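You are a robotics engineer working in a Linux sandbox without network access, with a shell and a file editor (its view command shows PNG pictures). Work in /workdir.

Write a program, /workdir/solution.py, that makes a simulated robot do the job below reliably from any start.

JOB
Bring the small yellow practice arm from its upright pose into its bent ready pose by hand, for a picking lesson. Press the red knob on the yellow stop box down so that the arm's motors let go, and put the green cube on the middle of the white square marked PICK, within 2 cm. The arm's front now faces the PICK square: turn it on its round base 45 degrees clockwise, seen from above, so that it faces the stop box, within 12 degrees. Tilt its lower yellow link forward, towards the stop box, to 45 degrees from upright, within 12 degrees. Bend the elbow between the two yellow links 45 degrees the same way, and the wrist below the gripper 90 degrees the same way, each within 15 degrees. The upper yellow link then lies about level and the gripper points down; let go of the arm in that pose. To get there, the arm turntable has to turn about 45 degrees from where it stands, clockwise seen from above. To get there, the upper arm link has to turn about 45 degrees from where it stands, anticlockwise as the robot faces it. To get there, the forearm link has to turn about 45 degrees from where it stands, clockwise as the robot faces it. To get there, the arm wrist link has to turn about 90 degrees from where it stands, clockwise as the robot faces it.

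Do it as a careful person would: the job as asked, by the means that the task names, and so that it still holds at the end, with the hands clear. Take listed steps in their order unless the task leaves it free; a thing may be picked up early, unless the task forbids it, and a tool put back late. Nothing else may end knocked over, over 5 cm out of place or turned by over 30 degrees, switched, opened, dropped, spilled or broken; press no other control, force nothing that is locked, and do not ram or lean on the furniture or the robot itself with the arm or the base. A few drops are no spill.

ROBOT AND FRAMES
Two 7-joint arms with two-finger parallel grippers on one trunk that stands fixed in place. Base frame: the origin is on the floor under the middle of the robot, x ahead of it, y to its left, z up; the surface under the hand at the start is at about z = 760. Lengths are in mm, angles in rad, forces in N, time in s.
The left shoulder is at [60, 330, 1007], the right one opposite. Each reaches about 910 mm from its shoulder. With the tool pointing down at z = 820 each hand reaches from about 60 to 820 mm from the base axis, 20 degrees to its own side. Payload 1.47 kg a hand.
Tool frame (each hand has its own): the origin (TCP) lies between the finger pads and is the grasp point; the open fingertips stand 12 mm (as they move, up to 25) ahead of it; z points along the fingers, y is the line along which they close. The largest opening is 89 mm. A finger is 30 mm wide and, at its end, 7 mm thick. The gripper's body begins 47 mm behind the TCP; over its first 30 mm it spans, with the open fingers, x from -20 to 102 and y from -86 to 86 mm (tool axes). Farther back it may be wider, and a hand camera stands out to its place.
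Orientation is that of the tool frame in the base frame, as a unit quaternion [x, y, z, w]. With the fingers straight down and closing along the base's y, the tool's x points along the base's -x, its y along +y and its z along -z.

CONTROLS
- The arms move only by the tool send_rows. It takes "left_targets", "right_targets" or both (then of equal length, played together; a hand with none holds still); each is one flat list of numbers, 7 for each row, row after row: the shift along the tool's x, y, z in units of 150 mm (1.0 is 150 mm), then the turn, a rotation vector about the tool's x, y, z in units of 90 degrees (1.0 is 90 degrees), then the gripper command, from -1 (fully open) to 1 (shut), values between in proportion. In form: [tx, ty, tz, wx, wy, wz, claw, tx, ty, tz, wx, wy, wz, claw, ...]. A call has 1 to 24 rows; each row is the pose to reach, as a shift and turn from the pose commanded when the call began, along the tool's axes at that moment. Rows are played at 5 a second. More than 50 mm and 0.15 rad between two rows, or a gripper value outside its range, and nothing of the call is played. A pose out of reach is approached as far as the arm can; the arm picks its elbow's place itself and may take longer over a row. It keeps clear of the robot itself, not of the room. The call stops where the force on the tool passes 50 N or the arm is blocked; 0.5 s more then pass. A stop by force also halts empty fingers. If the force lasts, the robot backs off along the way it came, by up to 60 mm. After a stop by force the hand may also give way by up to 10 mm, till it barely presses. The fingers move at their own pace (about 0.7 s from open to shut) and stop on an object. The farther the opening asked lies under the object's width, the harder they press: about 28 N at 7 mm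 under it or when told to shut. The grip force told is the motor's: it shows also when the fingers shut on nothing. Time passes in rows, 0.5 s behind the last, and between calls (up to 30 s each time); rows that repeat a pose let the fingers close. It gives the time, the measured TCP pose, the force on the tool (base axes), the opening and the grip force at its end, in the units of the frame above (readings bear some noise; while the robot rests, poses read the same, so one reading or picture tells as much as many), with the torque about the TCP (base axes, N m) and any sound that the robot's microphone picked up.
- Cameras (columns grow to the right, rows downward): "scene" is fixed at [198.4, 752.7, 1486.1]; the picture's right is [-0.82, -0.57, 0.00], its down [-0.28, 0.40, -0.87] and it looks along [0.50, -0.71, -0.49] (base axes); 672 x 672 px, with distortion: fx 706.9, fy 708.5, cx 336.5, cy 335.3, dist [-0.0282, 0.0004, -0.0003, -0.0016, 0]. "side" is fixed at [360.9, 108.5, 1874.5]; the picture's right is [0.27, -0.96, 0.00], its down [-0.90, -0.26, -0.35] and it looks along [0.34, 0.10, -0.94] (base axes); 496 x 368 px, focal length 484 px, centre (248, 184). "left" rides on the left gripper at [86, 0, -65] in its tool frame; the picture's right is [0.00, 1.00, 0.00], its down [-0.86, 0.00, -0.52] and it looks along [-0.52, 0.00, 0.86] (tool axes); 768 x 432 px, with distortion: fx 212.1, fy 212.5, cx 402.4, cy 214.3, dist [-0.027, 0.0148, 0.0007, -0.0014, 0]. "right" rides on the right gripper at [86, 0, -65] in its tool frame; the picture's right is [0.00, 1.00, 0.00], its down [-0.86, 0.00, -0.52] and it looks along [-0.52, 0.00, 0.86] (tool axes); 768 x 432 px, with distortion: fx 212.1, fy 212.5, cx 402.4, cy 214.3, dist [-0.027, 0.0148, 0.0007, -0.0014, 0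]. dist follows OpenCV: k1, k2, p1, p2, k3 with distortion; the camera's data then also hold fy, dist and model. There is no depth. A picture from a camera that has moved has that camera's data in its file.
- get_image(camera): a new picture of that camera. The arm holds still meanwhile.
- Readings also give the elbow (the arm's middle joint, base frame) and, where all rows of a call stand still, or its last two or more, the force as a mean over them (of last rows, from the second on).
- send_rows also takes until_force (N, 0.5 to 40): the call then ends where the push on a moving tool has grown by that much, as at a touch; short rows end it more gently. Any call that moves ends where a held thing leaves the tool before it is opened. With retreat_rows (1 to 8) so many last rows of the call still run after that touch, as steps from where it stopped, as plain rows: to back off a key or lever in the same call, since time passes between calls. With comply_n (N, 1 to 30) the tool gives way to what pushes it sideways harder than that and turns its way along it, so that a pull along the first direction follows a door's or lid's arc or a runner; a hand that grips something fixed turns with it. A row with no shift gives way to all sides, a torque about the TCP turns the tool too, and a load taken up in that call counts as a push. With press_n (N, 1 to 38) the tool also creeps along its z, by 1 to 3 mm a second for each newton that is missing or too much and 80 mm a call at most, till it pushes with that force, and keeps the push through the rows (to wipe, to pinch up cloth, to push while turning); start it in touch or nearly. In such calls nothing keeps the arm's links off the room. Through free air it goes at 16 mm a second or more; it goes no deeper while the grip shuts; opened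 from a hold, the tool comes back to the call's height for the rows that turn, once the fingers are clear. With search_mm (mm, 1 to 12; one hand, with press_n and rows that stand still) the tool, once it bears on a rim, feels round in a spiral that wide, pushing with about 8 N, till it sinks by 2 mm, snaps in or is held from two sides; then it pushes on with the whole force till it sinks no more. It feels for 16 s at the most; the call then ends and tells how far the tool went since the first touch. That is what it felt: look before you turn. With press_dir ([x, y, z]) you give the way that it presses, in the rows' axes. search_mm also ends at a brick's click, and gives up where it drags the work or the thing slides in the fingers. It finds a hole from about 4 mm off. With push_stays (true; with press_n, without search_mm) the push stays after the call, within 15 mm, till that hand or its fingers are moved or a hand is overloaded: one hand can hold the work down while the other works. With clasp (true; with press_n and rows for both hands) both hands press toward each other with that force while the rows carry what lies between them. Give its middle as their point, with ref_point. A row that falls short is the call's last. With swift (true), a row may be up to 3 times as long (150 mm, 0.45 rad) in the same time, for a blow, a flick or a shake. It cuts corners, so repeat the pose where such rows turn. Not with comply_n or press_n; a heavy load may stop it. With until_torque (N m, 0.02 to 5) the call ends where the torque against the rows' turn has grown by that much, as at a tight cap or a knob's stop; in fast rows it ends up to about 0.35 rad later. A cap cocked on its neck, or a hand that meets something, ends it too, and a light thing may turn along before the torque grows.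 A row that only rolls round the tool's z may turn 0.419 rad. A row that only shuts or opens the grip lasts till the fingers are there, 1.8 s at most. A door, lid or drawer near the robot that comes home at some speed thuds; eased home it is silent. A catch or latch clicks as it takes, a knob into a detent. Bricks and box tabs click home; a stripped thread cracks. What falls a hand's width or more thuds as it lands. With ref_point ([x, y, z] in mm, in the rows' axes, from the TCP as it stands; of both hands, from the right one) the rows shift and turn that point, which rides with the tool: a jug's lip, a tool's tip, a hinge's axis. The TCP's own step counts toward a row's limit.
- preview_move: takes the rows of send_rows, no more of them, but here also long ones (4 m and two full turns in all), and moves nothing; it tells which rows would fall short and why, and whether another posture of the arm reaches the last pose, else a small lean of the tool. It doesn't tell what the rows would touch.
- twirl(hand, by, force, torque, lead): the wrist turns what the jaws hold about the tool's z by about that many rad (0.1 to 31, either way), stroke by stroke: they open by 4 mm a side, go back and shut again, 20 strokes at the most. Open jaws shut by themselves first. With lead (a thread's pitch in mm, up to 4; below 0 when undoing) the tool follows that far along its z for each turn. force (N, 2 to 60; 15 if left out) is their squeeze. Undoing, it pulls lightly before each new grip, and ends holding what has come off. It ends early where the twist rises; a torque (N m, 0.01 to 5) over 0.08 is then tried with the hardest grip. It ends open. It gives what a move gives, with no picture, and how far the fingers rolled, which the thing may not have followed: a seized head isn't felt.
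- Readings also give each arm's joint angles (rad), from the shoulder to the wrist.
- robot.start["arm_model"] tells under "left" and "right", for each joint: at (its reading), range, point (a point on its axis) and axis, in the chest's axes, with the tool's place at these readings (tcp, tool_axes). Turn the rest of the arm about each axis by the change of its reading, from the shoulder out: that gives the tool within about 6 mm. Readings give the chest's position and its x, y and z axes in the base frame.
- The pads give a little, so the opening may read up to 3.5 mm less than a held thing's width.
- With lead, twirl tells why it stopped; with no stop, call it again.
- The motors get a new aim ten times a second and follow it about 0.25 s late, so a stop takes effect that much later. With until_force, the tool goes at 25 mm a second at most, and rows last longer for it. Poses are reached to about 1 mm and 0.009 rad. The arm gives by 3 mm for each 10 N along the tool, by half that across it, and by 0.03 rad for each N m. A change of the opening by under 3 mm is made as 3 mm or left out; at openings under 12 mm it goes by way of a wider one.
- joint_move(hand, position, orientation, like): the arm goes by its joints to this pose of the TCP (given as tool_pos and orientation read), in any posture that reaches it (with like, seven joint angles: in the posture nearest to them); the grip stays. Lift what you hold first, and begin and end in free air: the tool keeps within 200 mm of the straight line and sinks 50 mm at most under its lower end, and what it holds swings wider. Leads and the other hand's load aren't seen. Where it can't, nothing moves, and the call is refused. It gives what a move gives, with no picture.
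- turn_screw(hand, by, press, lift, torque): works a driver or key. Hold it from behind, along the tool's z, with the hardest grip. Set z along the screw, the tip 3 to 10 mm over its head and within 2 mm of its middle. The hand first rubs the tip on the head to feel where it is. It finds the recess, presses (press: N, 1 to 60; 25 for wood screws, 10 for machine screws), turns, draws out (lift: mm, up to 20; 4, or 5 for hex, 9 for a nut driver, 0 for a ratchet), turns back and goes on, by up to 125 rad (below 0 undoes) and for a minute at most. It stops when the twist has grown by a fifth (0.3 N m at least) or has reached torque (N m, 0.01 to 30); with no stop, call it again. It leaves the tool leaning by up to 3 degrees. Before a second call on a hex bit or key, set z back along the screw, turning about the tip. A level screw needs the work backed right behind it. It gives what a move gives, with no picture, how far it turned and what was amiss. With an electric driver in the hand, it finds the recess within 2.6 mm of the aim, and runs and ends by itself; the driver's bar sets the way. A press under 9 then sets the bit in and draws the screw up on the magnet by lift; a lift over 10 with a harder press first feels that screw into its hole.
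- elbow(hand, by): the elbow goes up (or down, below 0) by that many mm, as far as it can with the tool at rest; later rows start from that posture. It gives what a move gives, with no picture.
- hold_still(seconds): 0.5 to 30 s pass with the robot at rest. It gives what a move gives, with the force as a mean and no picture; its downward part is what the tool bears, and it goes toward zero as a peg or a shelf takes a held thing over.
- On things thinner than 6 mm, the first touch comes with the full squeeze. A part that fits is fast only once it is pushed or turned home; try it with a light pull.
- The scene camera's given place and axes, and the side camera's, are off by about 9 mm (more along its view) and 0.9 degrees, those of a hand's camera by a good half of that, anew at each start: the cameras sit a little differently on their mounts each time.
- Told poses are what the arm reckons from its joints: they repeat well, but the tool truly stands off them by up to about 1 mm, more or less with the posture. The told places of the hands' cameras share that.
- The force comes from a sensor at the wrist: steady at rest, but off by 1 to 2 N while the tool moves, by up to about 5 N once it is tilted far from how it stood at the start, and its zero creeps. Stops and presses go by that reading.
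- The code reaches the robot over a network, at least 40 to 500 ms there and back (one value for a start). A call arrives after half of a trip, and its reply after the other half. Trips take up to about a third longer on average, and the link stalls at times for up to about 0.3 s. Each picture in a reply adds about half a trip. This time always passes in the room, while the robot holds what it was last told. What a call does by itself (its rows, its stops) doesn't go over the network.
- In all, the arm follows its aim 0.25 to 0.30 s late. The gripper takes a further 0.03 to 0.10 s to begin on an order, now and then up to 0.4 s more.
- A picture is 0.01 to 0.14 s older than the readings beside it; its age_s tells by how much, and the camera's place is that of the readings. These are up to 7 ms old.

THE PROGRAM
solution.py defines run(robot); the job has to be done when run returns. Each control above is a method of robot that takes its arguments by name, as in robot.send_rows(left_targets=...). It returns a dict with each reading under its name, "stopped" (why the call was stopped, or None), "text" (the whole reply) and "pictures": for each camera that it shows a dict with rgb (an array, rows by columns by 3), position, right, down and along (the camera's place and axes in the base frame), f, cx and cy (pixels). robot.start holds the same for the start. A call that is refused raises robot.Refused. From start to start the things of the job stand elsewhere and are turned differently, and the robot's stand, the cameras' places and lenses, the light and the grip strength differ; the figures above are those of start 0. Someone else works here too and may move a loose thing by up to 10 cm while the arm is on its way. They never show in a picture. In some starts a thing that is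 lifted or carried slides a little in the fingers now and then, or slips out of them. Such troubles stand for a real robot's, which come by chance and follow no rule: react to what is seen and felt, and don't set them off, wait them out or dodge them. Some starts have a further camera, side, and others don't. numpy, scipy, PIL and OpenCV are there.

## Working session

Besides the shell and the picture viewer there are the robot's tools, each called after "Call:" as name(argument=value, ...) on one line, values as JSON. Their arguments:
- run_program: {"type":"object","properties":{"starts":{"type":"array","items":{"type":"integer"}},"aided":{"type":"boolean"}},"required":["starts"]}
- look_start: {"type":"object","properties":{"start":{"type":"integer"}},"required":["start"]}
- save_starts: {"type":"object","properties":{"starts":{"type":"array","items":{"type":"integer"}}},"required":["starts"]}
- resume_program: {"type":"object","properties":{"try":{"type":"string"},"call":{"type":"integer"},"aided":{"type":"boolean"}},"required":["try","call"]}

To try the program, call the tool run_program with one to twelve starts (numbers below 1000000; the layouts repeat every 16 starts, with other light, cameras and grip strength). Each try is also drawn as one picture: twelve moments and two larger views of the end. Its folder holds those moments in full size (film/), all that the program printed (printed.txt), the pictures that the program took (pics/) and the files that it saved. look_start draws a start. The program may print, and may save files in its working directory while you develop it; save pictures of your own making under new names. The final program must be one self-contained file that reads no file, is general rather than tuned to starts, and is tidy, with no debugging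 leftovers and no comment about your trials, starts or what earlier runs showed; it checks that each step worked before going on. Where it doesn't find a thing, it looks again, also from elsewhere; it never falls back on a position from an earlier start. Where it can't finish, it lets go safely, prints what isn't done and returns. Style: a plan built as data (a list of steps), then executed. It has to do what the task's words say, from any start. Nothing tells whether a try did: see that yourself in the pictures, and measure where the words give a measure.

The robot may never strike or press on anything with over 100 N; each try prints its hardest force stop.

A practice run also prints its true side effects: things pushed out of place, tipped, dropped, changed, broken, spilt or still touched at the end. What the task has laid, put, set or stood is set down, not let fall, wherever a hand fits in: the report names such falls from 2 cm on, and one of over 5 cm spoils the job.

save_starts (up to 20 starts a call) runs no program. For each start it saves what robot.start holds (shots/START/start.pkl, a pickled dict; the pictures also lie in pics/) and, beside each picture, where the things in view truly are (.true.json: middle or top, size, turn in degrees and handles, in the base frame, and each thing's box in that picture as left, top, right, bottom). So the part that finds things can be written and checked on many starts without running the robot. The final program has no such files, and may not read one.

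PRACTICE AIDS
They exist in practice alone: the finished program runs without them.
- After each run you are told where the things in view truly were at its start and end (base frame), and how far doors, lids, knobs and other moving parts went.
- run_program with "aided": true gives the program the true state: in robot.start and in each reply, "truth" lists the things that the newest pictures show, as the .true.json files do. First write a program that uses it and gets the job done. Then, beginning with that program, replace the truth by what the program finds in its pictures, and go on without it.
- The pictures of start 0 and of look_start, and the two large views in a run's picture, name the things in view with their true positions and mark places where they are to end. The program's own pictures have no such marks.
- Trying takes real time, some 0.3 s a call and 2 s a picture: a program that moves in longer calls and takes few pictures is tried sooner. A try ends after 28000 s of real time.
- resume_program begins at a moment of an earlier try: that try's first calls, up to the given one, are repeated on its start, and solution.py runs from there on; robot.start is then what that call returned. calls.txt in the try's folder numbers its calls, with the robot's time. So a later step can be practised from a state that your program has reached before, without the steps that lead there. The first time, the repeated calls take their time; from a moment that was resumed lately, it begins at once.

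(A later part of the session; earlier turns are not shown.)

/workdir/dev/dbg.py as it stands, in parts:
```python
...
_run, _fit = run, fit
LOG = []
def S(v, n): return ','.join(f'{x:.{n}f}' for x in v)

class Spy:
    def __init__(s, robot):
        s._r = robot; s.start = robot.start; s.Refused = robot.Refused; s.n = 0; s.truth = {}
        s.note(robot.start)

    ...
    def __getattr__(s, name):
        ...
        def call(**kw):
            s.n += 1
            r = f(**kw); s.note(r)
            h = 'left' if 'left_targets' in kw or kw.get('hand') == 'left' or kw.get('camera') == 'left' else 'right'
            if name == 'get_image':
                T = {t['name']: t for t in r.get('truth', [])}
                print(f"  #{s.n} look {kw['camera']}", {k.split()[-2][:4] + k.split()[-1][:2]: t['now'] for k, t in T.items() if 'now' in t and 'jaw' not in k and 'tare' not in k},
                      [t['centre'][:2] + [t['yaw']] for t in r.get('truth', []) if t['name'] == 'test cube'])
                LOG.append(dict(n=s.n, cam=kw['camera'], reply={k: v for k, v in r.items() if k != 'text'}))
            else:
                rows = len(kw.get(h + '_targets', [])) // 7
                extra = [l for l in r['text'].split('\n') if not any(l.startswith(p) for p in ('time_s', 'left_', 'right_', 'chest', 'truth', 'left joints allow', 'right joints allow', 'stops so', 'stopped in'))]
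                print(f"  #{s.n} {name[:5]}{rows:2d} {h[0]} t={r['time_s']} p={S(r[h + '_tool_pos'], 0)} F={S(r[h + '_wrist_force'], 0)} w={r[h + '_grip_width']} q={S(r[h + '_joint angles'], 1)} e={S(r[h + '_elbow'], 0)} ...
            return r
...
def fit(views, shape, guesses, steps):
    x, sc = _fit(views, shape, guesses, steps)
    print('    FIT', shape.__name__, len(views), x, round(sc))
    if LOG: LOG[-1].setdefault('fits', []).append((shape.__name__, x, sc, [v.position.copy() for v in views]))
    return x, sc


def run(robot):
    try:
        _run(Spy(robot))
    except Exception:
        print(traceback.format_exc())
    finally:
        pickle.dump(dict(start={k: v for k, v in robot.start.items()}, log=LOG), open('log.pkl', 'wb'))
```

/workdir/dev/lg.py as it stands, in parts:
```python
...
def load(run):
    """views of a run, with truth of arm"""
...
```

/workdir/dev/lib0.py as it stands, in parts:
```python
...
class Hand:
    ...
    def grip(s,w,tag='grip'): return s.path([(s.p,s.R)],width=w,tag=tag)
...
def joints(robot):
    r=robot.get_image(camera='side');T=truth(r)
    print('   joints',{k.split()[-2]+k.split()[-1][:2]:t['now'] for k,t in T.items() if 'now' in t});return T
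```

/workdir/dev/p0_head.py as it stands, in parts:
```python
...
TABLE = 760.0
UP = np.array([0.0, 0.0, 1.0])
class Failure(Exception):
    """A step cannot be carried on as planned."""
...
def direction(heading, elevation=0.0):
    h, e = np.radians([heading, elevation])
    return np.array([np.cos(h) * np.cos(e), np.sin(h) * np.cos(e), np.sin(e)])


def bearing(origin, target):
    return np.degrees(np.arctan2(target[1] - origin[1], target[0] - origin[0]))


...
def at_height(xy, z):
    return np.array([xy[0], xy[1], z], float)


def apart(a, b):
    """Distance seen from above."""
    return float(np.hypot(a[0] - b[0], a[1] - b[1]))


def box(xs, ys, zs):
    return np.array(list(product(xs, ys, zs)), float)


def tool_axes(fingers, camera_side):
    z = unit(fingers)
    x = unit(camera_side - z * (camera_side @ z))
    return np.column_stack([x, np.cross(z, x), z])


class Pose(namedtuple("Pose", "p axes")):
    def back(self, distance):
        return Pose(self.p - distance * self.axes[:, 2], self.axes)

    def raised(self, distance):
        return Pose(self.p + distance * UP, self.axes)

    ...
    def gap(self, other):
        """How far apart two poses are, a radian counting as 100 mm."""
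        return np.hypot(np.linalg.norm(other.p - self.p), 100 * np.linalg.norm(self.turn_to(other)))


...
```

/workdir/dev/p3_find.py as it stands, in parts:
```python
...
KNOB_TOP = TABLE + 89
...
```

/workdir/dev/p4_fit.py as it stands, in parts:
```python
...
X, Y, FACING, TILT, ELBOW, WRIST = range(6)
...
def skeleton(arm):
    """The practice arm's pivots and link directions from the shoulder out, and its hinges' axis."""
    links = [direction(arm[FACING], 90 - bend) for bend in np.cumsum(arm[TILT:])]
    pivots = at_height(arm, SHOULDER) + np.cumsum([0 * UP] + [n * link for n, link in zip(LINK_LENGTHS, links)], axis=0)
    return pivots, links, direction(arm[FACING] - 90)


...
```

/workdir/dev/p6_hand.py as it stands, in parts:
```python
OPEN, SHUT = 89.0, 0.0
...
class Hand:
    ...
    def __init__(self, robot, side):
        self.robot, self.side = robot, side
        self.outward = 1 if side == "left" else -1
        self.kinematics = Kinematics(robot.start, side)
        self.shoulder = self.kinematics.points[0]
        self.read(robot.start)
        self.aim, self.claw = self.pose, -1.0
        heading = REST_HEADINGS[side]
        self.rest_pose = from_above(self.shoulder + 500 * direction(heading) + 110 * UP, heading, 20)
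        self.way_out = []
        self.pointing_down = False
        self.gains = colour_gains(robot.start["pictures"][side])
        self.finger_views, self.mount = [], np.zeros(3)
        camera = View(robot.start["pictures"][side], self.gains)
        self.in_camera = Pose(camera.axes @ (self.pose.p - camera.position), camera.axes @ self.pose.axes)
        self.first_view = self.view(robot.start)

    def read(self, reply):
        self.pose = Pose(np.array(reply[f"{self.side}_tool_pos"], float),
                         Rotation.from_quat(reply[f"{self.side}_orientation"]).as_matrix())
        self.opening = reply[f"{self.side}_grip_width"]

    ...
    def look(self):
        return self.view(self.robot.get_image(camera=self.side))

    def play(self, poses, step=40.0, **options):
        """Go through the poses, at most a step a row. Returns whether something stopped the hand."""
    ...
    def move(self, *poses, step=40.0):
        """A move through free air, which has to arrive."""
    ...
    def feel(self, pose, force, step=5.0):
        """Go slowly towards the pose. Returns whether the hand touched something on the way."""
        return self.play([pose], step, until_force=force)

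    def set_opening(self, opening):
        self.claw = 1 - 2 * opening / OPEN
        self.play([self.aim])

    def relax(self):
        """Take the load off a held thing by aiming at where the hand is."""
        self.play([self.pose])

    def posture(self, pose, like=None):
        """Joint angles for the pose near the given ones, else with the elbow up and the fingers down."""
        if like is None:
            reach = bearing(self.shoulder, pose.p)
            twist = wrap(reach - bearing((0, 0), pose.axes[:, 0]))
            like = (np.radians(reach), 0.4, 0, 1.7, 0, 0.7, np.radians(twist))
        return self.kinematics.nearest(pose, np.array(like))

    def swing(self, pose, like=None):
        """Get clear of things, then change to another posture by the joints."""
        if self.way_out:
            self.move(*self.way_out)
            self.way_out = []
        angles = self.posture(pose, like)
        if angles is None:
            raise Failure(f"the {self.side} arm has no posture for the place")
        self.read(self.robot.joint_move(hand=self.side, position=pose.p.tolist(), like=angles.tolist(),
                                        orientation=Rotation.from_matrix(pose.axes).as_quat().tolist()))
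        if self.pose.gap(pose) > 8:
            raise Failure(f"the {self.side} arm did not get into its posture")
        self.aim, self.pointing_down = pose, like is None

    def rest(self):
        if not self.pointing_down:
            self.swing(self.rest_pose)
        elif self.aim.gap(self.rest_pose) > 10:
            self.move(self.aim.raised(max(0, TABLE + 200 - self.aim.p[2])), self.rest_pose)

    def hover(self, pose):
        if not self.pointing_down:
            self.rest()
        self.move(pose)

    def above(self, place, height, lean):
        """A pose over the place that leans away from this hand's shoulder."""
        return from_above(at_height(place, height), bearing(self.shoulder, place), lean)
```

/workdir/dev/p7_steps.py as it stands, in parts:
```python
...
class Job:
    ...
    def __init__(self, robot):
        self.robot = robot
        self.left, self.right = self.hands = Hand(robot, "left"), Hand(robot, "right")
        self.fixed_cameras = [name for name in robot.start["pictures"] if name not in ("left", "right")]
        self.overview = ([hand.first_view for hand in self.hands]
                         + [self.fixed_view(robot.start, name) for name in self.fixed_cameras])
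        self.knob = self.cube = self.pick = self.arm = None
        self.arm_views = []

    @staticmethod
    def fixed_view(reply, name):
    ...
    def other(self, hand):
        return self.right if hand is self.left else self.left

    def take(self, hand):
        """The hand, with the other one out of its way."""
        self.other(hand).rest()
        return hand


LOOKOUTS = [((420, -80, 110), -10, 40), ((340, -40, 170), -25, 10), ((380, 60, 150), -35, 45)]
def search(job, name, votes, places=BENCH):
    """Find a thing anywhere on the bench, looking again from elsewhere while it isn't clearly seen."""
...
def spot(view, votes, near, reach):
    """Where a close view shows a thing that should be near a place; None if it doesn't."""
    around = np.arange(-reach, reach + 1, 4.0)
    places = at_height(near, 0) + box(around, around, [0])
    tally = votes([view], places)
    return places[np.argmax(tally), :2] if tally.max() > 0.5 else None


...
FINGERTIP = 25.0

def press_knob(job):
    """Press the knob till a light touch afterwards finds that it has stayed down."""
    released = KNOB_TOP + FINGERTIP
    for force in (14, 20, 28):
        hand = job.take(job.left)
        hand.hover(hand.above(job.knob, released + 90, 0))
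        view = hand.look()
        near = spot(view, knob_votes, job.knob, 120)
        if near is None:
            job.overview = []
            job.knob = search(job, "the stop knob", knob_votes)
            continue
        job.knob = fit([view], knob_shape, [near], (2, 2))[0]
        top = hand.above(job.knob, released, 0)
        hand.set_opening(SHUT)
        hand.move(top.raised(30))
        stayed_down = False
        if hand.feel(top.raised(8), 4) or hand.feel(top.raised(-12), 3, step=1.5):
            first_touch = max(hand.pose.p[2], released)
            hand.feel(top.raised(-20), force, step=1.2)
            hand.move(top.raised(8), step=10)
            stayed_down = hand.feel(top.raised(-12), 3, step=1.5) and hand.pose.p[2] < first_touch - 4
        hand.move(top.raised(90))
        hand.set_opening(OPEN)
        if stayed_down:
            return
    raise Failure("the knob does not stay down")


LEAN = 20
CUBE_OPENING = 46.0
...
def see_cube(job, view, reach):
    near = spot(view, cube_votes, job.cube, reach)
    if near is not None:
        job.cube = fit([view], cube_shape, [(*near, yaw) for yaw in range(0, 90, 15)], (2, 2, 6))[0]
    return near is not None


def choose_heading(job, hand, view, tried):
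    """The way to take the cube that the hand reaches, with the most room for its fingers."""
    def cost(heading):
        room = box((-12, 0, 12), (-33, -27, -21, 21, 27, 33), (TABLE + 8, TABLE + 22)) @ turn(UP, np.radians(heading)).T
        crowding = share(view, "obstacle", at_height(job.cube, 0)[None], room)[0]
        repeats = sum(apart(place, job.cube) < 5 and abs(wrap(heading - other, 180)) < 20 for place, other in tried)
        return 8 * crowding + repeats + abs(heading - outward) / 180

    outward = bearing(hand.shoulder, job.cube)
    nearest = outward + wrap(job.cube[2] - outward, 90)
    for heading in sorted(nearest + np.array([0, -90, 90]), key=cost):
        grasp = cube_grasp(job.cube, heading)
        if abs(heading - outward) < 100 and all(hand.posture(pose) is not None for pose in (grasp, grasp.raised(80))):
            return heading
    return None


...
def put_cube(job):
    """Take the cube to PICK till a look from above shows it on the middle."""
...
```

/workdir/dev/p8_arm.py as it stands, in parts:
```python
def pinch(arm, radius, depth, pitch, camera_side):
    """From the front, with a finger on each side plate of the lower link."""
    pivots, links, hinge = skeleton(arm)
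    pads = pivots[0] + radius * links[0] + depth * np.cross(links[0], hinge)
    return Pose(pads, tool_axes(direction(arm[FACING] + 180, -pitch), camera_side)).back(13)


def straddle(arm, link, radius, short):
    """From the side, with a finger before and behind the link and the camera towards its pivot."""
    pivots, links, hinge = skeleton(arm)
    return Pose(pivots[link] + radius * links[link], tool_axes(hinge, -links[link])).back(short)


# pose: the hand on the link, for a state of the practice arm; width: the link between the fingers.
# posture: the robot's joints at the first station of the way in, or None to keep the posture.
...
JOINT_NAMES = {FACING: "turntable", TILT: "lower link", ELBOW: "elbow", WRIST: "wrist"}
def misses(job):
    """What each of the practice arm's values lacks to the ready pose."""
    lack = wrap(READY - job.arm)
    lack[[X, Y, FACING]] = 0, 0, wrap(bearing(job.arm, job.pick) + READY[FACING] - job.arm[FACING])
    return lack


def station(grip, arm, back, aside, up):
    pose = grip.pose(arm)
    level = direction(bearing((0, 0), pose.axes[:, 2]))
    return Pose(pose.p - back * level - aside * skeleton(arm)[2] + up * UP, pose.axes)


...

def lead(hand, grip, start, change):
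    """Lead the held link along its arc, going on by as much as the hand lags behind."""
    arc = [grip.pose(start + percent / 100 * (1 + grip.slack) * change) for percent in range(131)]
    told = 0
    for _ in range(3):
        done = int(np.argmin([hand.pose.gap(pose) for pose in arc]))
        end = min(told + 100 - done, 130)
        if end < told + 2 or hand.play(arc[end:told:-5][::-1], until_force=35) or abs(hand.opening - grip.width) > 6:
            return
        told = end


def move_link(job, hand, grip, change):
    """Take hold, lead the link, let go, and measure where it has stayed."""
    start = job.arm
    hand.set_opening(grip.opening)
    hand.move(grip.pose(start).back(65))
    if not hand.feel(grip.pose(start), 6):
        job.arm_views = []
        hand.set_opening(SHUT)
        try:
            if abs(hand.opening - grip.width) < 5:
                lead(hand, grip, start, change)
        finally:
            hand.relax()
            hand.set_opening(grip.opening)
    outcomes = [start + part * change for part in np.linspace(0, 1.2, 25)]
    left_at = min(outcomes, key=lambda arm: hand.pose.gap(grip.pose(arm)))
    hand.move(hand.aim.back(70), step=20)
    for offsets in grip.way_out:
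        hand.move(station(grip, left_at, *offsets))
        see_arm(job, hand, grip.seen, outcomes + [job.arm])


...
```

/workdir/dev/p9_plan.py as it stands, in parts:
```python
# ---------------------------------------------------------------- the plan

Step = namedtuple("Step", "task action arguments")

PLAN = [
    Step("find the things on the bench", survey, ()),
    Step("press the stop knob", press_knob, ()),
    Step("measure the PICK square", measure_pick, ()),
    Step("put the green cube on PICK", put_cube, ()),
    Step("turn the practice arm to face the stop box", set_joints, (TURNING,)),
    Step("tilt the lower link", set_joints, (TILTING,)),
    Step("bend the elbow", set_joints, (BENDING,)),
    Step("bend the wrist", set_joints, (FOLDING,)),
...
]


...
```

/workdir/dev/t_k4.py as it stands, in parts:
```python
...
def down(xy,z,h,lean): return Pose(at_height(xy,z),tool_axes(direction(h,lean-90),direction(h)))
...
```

```bash
cd /workdir/dev
python3 - <<'E'
s=open('p6_hand.py').read()
s=s.replace('''        self.way_out = []
        self.pointing_down''','''        self.pointing_down''')
s=s.replace('''        """Get clear of things, then change to another posture by the joints."""
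        if self.way_out:
            self.move(*self.way_out)
            self.way_out = []
''','''        """Change to another posture by the joints, from free air to free air."""
''')
s=s.replace('''            like = (np.radians(reach), 0.4, 0, 1.7, 0, 0.7, np.radians(twist))
''','''            first, last = -self.outward * np.radians([reach, twist])
            like = (first, 0.4, 0, 1.7, 0, 0.7, last)
''')
open('p6_hand.py','w').write(s)

s=open('p7_steps.py').read()
a=s.index('def press_knob');b=s.index('LEAN = 20')
s=s[:a]+'''def touch_knob(hand, top):
    """Come down lightly on the knob. Returns whether it was there."""
    return hand.feel(top.raised(8), 4) or hand.feel(top.raised(-12), 3, step=1.5)


def push_knob(hand, top):
    """Push a little deeper each time till the knob snaps in. Returns whether it then stays down."""
    if not touch_knob(hand, top):
        return False
    touch = hand.pose
    sunk = max(touch.p[2], top.p[2]) - 4
    for depth in range(4, 18):
        if hand.pose.p[2] < sunk or hand.play([touch.raised(-depth)], step=0.6):
            break
    hand.move(top.raised(8), step=10)
    return touch_knob(hand, top) and hand.pose.p[2] < sunk


def press_knob(job):
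    height = KNOB_TOP + FINGERTIP
    for _ in range(4):
        hand = job.take(job.left)
        hand.hover(hand.above(job.knob, height + 90, 0))
        view = hand.look()
        near = spot(view, knob_votes, job.knob, 120)
        if near is None:
            job.overview = []
            job.knob = search(job, "the stop knob", knob_votes)
            continue
        job.knob = fit([view], knob_shape, [near], (2, 2))[0]
        top = hand.above(job.knob, height, 0)
        hand.set_opening(SHUT)
        hand.move(top.raised(30))
        stayed_down = push_knob(hand, top)
        hand.move(top.raised(90))
        hand.set_opening(OPEN)
        if stayed_down:
            return
    raise Failure("the knob does not stay down")


'''+s[b:]
s=s.replace('''        self.arm_views = []
''','''        self.arm_views = []
        self.busy = None
''')
s=s.replace('''        self.other(hand).rest()
        return hand
''','''        self.other(hand).rest()
        self.busy = hand
        return hand
''')
s=s.replace('''def choose_heading(''','''def clear_of_arm(job, pose):
    """Whether the open hand and its camera keep off the practice arm."""
    pivots, links, _ = skeleton(job.arm)
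    line = [at_height(job.arm, TABLE), *pivots, pivots[-1] + 50 * links[-1]]
    arm = np.vstack([np.linspace(a, b, 8) for a, b in zip(line, line[1:])])
    body = np.vstack([box((0,), (-70, 70), (-50, -100)), box((0, 100), (0,), (-65,)), box((0,), (0,), (0, -150, -220))])
    return np.linalg.norm((pose.p + body @ pose.axes.T)[:, None] - arm, axis=2).min() > 70


def choose_heading(''')
s=s.replace('''        if abs(heading - outward) < 100 and all(hand.posture(pose) is not None for pose in (grasp, grasp.raised(80))):
''','''        if abs(heading - outward) < 100 and all(clear_of_arm(job, pose) and hand.posture(pose) is not None
                                                for pose in (grasp, grasp.raised(80))):
''')
open('p7_steps.py','w').write(s)

s=open('p8_arm.py').read()
a=s.index('# pose: the hand');b=s.index('READY =')
s=s[:a]+'''# A place to stop at, measured from the grip's pose, and the practice arm's values to see from there.
Station = namedtuple("Station", "back aside up seen", defaults=[()])
ANGLES = (FACING, TILT, ELBOW, WRIST)

# pose: the hand on the link, for a state of the practice arm; width: the link between the fingers.
# posture: the robot's joints at the first station of the way in, or None to keep the posture.
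# limits: the error allowed in each joint that the grip sets; slack: the share of a move lost in the pads.
Grip = namedtuple("Grip", "pose opening width posture way_in way_out limits slack")

TURNING = Grip(pose=lambda arm: pinch(arm, 115, 7, 8, UP), opening=OPEN, width=59,
               posture=(1.5, 1.2, -1.4, 1.9, 0, -0.2, 1.3),
               way_in=[Station(220, -70, 30, (X, Y)), Station(110, 0, 0, (X, Y))],
               way_out=[Station(120, 0, 0, (FACING,)), Station(170, 110, 40)],
               limits={FACING: 8}, slack=0.04)
TILTING = Grip(pose=lambda arm: pinch(arm, 130, 5, 8 - arm[TILT] / 4, -UP), opening=OPEN, width=59,
               posture=(0.8, 0.6, -0.8, 1.8, 2.4, 0.9, 1.0),
               way_in=[Station(170, 110, 40), Station(110, 0, 0)],
               way_out=[Station(85, 0, 0), Station(85, 170, 0, (FACING, TILT)), Station(140, 250, 190)],
               limits={FACING: 6, TILT: 5}, slack=0.06)
BENDING = Grip(pose=lambda arm: straddle(arm, 1, 85, 8), opening=70, width=33.5,
               posture=(1.2, 0.8, -0.6, 1.3, -1.1, 1.4, -0.2),
               way_in=[Station(0, 180, 80, ANGLES), Station(0, 120, 0, ANGLES)],
               way_out=[Station(0, 130, 0, ANGLES)],
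               limits={FACING: 8, TILT: 8, ELBOW: 7}, slack=0.0)
FOLDING = Grip(pose=lambda arm: straddle(arm, 2, 42, 20), opening=70, width=24,
               posture=None,
               way_in=[Station(0, 120, 0, ANGLES)],
               way_out=[Station(0, 140, 0, ANGLES)],
               limits={WRIST: 8}, slack=0.0)

'''+s[b:]
a=s.index('def station(');b=s.index('def lead(')
s=s[:a]+'''def pose_at(grip, arm, station):
    pose = grip.pose(arm)
    level = direction(bearing((0, 0), pose.axes[:, 2]))
    return Pose(pose.p - station.back * level - station.aside * skeleton(arm)[2] + station.up * UP, pose.axes)


def see_arm(job, hand, seen, guesses=()):
    """Look, and fit the practice arm to all looks since it was last touched."""
    if not seen:
        return
    if X in seen:
        reach = np.arange(-48, 49, 8)
        guesses = [job.arm + (dx, dy, 0, 0, 0, 0) for dx, dy in product(reach, reach)]
    job.arm_views.append(hand.look())
    steps = [size * (value in seen) for value, size in enumerate((3, 3, 4, 3, 4, 8))]
    job.arm, agreement = fit(job.arm_views, arm_shape, [job.arm, *guesses], steps)
    if X in seen:
        job.arm[FACING] = bearing(job.arm, job.pick)
    if agreement < 500:
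        raise Failure("the practice arm does not show where it should be")


def come_to(job, hand, grip):
    for station in grip.way_in:
        pose = pose_at(grip, job.arm, station)
        if station is grip.way_in[0] and grip.posture:
            hand.swing(pose, grip.posture)
        else:
            hand.move(pose)
        see_arm(job, hand, station.seen)


'''+s[b:]
a=s.index('    left_at = min')
s=s[:a]+'''    job.arm = min(outcomes, key=lambda arm: hand.pose.gap(grip.pose(arm)))
    hand.move(hand.aim.back(70), step=20)
    for station in grip.way_out:
        hand.move(pose_at(grip, job.arm, station))
        see_arm(job, hand, station.seen, outcomes)


def set_joints(job, grip):
    """Move the grip's joints till the pictures show them within its limits."""
    hand = job.take(job.left)
    come_to(job, hand, grip)
    for attempt in range(4):
        lack = misses(job)
        excess = abs(lack) / [grip.limits.get(value, np.inf) for value in range(6)]
        if excess.max() < 1:
            return
        if attempt == 3:
            raise Failure("the link does not stay where it is led")
        if attempt:
            hand.move(*[pose_at(grip, job.arm, station) for station in grip.way_out[::-1]])
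        move_link(job, hand, grip, lack * (excess > 0.4))


def check_result(job):
    """Back away, and see the cube and the whole arm from there."""
    hand = job.left
    place = pose_at(FOLDING, job.arm, Station(0, 230, 70)).p
    hand.move(Pose(place, tool_axes(direction(job.arm[FACING] - 90, -15), UP)))
    hand.set_opening(OPEN)
    see_arm(job, hand, ANGLES)
    off = [JOINT_NAMES[value] for value, limit in ((FACING, 12), (TILT, 12), (ELBOW, 15), (WRIST, 15))
           if abs(misses(job)[value]) > limit - 2]
    if off:
        raise Failure("out of pose: " + ", ".join(off))
    if not see_cube(job, job.arm_views[-1], 60) or apart(job.cube, job.pick) > 15:
        hand.move(Pose(pose_at(FOLDING, job.arm, Station(0, 300, 220)).p, hand.aim.axes))
        put_cube(job)
        for hand in job.hands:
            hand.rest()
'''
open('p8_arm.py','w').write(s)

s=open('p9_plan.py').read()
s=s.replace('''def run(robot):''','''def withdraw(job):
    """Draw the working hand back; the steps have set down and let go of what it held."""
    if job.busy:
        job.busy.relax()
        job.busy.feel(job.busy.aim.back(70), 10)


def run(robot):''')
s=s.replace('''+ ".")
            return''','''+ ".")
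            withdraw(job)
            return''')
open('p9_plan.py','w').write(s)

s=open('dbg.py').read()
s=s.replace('''                print(f"  #{s.n} look {kw['camera']}", {k.split()[-2][:4] + k.split()[-1][:2]: t['now'] for k, t in T.items() if 'now' in t and 'jaw' not in k and 'tare' not in k},
                      [t['centre'][:2] + [t['yaw']] for t in r.get('truth', []) if t['name'] == 'test cube'])
                LOG.append(dict(n=s.n, cam''','''                say(f"  #{s.n} look {kw['camera']}", [t['now'] for k, t in T.items() if 'now' in t and 'jaw' not in k and 'tare' not in k and 'key' not in k],
                      [t['centre'][:2] + [t['yaw']] for t in r.get('truth', []) if t['name'] == 'test cube'][:1])
                LOG.append(dict(n=s.n, opening=s.w.get(kw['camera'], 88.9), cam''')
s=s.replace('''                print(f"  #{s.n} {name[:5]}''','''                s.w[h] = r[h + '_grip_width']; MOVES.append(dict(n=s.n, name=name, h=h, kw=kw, r={k: v for k, v in r.items() if k not in ('pictures', 'truth')}))
                say(f"  #{s.n} {name[:5]}''')
s=s.replace("s.truth = {}","s.truth = {}; s.w = {}")
s=s.replace("print('    FIT'","say('    FIT'")
s=s.replace("LOG = []\n","""LOG, MOVES, TXT = [], [], []
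_print = print
def say(*a): TXT.append(' '.join(str(x) for x in a))
def print(*a):
    say(*a)
    if not str(a[0]).startswith('Done'): _print(*a)
""")
s=s.replace("log=LOG), open('log.pkl', 'wb'))","log=LOG, moves=MOVES), open('log.pkl', 'wb'))\n        open('log.txt', 'w').write('\\n'.join(TXT) + '\\n')")
open('dbg.py','w').write(s)
E
./build.sh dbg
```

```text
990 lines
```

Call:
run_program(starts=[0,1,5], aided=true)

```text
start 0: the program ran to its end; ended at 164 s after 89 calls; force stops 0; side effects: none; picture: runs/013_start0/film.png
truly, at the start (base frame, mm): emergency stop knob middle [640.0, 380.0, 836.0], slid to 0.0 (shut 0.0, open 7.0); test cube middle [606.0, -99.0, 772.0], turned -82.0 degrees; pick sticker top [670.0, 130.0, 760.0], turned -90.0 degrees; arm turntable middle [900.0, 130.0, 852.0], turned to 0.0 degrees (shut 0.0, open 90.0); upper arm link middle [900.0, 130.0, 964.0], turned to -0.0 degrees (shut 0.0, open 85.0); forearm link middle [900.0, 130.0, 1100.0], turned to -0.0 degrees (shut 0.0, open 120.0); arm wrist link middle [900.0, 130.0, 1190.0], turned to -0.0 degrees (shut 0.0, open 90.0)
truly, at the end (base frame, mm): emergency stop knob middle [640.0, 380.0, 829.0], slid to 7.0 (shut 0.0, open 7.0); test cube middle [669.0, 127.0, 772.0], turned -53.0 degrees; pick sticker top [670.0, 130.0, 760.0], turned -90.0 degrees; arm turntable middle [900.0, 130.0, 852.0], turned to -43.3 degrees (shut 0.0, open 90.0); upper arm link middle [854.0, 173.0, 937.0], turned to 45.7 degrees (shut 0.0, open 85.0); forearm link middle [783.0, 240.0, 1033.0], turned to 0.1 degrees (shut 0.0, open 120.0); arm wrist link middle [736.0, 284.0, 1095.0], turned to 0.1 degrees (shut 0.0, open 90.0); right gripper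 jaw middle [697.0, 284.0, 1122.0], slid to 0.0 (shut 0.0, open 21.0); left gripper jaw middle [734.0, 323.0, 1122.0], slid to 0.0 (shut 0.0, open 21.0); brass peg middle [545.0, 270.0, 796.0], turned -90.0 degrees; peg block middle [545.0, 220.0, 773.0], turned -90.0 degrees; steel peg middle [540.0, 360.0, 790.0], turned -90.0 degrees; free key middle [588.0, -831.0, 789.0], slid to -0.0 (shut 0.0, open 1.0); open key middle [587.0, -845.0, 789.0], slid to -0.0 (shut 0.0, open 1.0); speed key middle [605.0, -833.0, 789.0], slid to -0.0 (shut 0.0, open 1.0); wrist minus key middle [585.0, -859.0, 789.0], slid to -0.0 (shut 0.0, open 1.0)
truly, parts that move: emergency stop knob slides from 0 (shut) to 7 (open) mm: 0 at the start, 0 to 7 on the way, 7 at the end; arm turntable turns from 0 (shut) to 90 (open) degrees: 0 at the start, -46.3 to 0 on the way, -43.3 at the end; upper arm link turns from 0 (shut) to 85 (open) degrees: -0 at the start, -0.5 to 45.7 on the way, 45.7 at the end; forearm link turns from 0 (shut) to 120 (open) degrees: -0 at the start, -0 to 0.1 on the way, 0.1 at the end; arm wrist link turns from 0 (shut) to 90 (open) degrees: -0 at the start, -0 to 0.1 on the way, 0.1 at the end; free key slides from 0 (shut) to 1 (open) mm: -0 at the start, -0 to -0 on the way, -0 at the end; open key slides from 0 (shut) to 1 (open) mm: -0 at the start, -0 to -0 on the way, -0 at the end; speed key slides from 0 (shut) to 1 (open) mm: -0 at the start, -0 to -0 on the way, -0 at the end
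Stopped: the link does not stay where it is led.
Not done: tilt the lower link; bend the elbow; bend the wrist; check the cube and the pose with the hands clear.

start 1: the program ran to its end; ended at 247 s after 121 calls; force stops 0; side effects: none; picture: runs/013_start1/film.png
truly, at the start (base frame, mm): emergency stop knob middle [640.0, 330.0, 836.0], slid to 0.0 (shut 0.0, open 7.0); test cube middle [532.0, -60.0, 772.0], turned -154.0 degrees; pick sticker top [670.0, 80.0, 760.0], turned -90.0 degrees; arm turntable middle [900.0, 80.0, 852.0], turned to 0.0 degrees (shut 0.0, open 90.0); upper arm link middle [900.0, 80.0, 964.0], turned to -0.0 degrees (shut 0.0, open 85.0); forearm link middle [900.0, 80.0, 1100.0], turned to -0.0 degrees (shut 0.0, open 120.0); arm wrist link middle [900.0, 80.0, 1190.0], turned to -0.0 degrees (shut 0.0, open 90.0)
truly, at the end (base frame, mm): emergency stop knob middle [640.0, 330.0, 829.0], slid to 7.0 (shut 0.0, open 7.0); test cube middle [665.0, 81.0, 772.0], turned -146.0 degrees; pick sticker top [670.0, 80.0, 760.0], turned -90.0 degrees; arm turntable middle [900.0, 80.0, 852.0], turned to -43.6 degrees (shut 0.0, open 90.0); upper arm link middle [850.0, 127.0, 931.0], turned to 50.6 degrees (shut 0.0, open 85.0); forearm link middle [774.0, 200.0, 1018.0], turned to 0.3 degrees (shut 0.0, open 120.0); arm wrist link middle [723.0, 248.0, 1074.0], turned to 0.3 degrees (shut 0.0, open 90.0); right gripper jaw middle [683.0, 250.0, 1098.0], slid to 0.0 (shut 0.0, open 21.0); left gripper jaw middle [720.0, 289.0, 1098.0], slid to 0.0 (shut 0.0, open 21.0); brass peg middle [545.0, 220.0, 796.0], turned -90.0 degrees; steel peg middle [540.0, 310.0, 790.0], turned -90.0 degrees;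 peg block middle [545.0, 170.0, 773.0], turned -90.0 degrees; free key middle [588.0, -881.0, 789.0], slid to -0.0 (shut 0.0, open 1.0); open key middle [587.0, -895.0, 789.0], slid to -0.0 (shut 0.0, open 1.0); speed key middle [605.0, -883.0, 789.0], slid to -0.0 (shut 0.0, open 1.0); close key middle [603.0, -897.0, 789.0], slid to -0.0 (shut 0.0, open 1.0)
truly, parts that move: emergency stop knob slides from 0 (shut) to 7 (open) mm: 0 at the start, 0 to 7 on the way, 7 at the end; arm turntable turns from 0 (shut) to 90 (open) degrees: 0 at the start, -47 to 0 on the way, -43.6 at the end; upper arm link turns from 0 (shut) to 85 (open) degrees: -0 at the start, -2 to 50.7 on the way, 50.6 at the end; forearm link turns from 0 (shut) to 120 (open) degrees: -0 at the start, -0 to 0.3 on the way, 0.3 at the end; arm wrist link turns from 0 (shut) to 90 (open) degrees: -0 at the start, -0 to 0.3 on the way, 0.3 at the end; free key slides from 0 (shut) to 1 (open) mm: -0 at the start, -0 to -0 on the way, -0 at the end; open key slides from 0 (shut) to 1 (open) mm: -0 at the start, -0 to -0 on the way, -0 at the end; speed key slides from 0 (shut) to 1 (open) mm: -0 at the start, -0 to -0 on the way, -0 at the end
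Stopped: the link does not stay where it is led.
Not done: tilt the lower link; bend the elbow; bend the wrist; check the cube and the pose with the hands clear.

start 5: the program ran to its end; ended at 150 s after 83 calls; force stops 0; side effects: none; picture: runs/013_start5/film.png
truly, at the start (base frame, mm): emergency stop knob middle [640.0, 280.0, 836.0], slid to 0.0 (shut 0.0, open 7.0); test cube middle [635.0, -128.0, 772.0], turned -146.0 degrees; pick sticker top [670.0, 30.0, 760.0], turned -90.0 degrees; arm turntable middle [900.0, 30.0, 852.0], turned to 0.0 degrees (shut 0.0, open 90.0); upper arm link middle [900.0, 30.0, 964.0], turned to -0.0 degrees (shut 0.0, open 85.0); forearm link middle [900.0, 30.0, 1100.0], turned to -0.0 degrees (shut 0.0, open 120.0); arm wrist link middle [900.0, 30.0, 1190.0], turned to -0.0 degrees (shut 0.0, open 90.0)
truly, at the end (base frame, mm): emergency stop knob middle [640.0, 280.0, 829.0], slid to 7.0 (shut 0.0, open 7.0); test cube middle [669.0, 29.0, 772.0], turned -150.0 degrees; pick sticker top [670.0, 30.0, 760.0], turned -90.0 degrees; arm turntable middle [900.0, 30.0, 852.0], turned to -46.0 degrees (shut 0.0, open 90.0); upper arm link middle [902.0, 28.0, 964.0], turned to -1.5 degrees (shut 0.0, open 85.0); forearm link middle [904.0, 25.0, 1100.0], turned to -0.0 degrees (shut 0.0, open 120.0); arm wrist link middle [906.0, 24.0, 1189.0], turned to -0.0 degrees (shut 0.0, open 90.0); brass peg middle [545.0, 170.0, 796.0], turned -90.0 degrees; peg block middle [545.0, 120.0, 773.0], turned -90.0 degrees; test cube middle [555.0, -25.0, 772.0], turned -99.0 degrees; steel peg middle [540.0, 260.0, 790.0], turned -90.0 degrees; right gripper jaw middle [887.0, 5.0, 1229.0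], slid to 0.0 (shut 0.0, open 21.0); steel parts dish middle [758.0, 275.0, 777.0], turned -90.0 degrees; left gripper jaw middle [926.0, 42.0, 1229.0], slid to 0.0 (shut 0.0, open 21.0); bench scale tare button middle [864.0, 210.0, 779.0], slid to -0.0 (shut 0.0, open 2.0); test cube middle [555.0, -169.0, 772.0], turned -71.0 degrees
truly, parts that move: emergency stop knob slides from 0 (shut) to 7 (open) mm: 0 at the start, 0 to 7 on the way, 7 at the end; arm turntable turns from 0 (shut) to 90 (open) degrees: 0 at the start, -46.1 to 0.1 on the way, -46 at the end; upper arm link turns from 0 (shut) to 85 (open) degrees: -0 at the start, -1.5 to -0 on the way, -1.5 at the end; forearm link turns from 0 (shut) to 120 (open) degrees: -0 at the start, -0 to -0 on the way, -0 at the end; arm wrist link turns from 0 (shut) to 90 (open) degrees: -0 at the start, -0 to -0 on the way, -0 at the end; bench scale tare button slides from 0 (shut) to 2 (open) mm: -0 at the start, -0 to -0 on the way, -0 at the end; left gripper jaw slides from 0 (shut) to 21 (open) mm: 0 at the start, 0 to 0 on the way, 0 at the end; right gripper jaw slides from 0 (shut) to 21 (open) mm: 0 at the start, 0 to 0 on the way, 0 at the end
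Stopped: the link does not stay where it is led.
Not done: turn the practice arm to face the stop box; tilt the lower link; bend the elbow; bend the wrist; check the cube and the pose with the hands clear.
```

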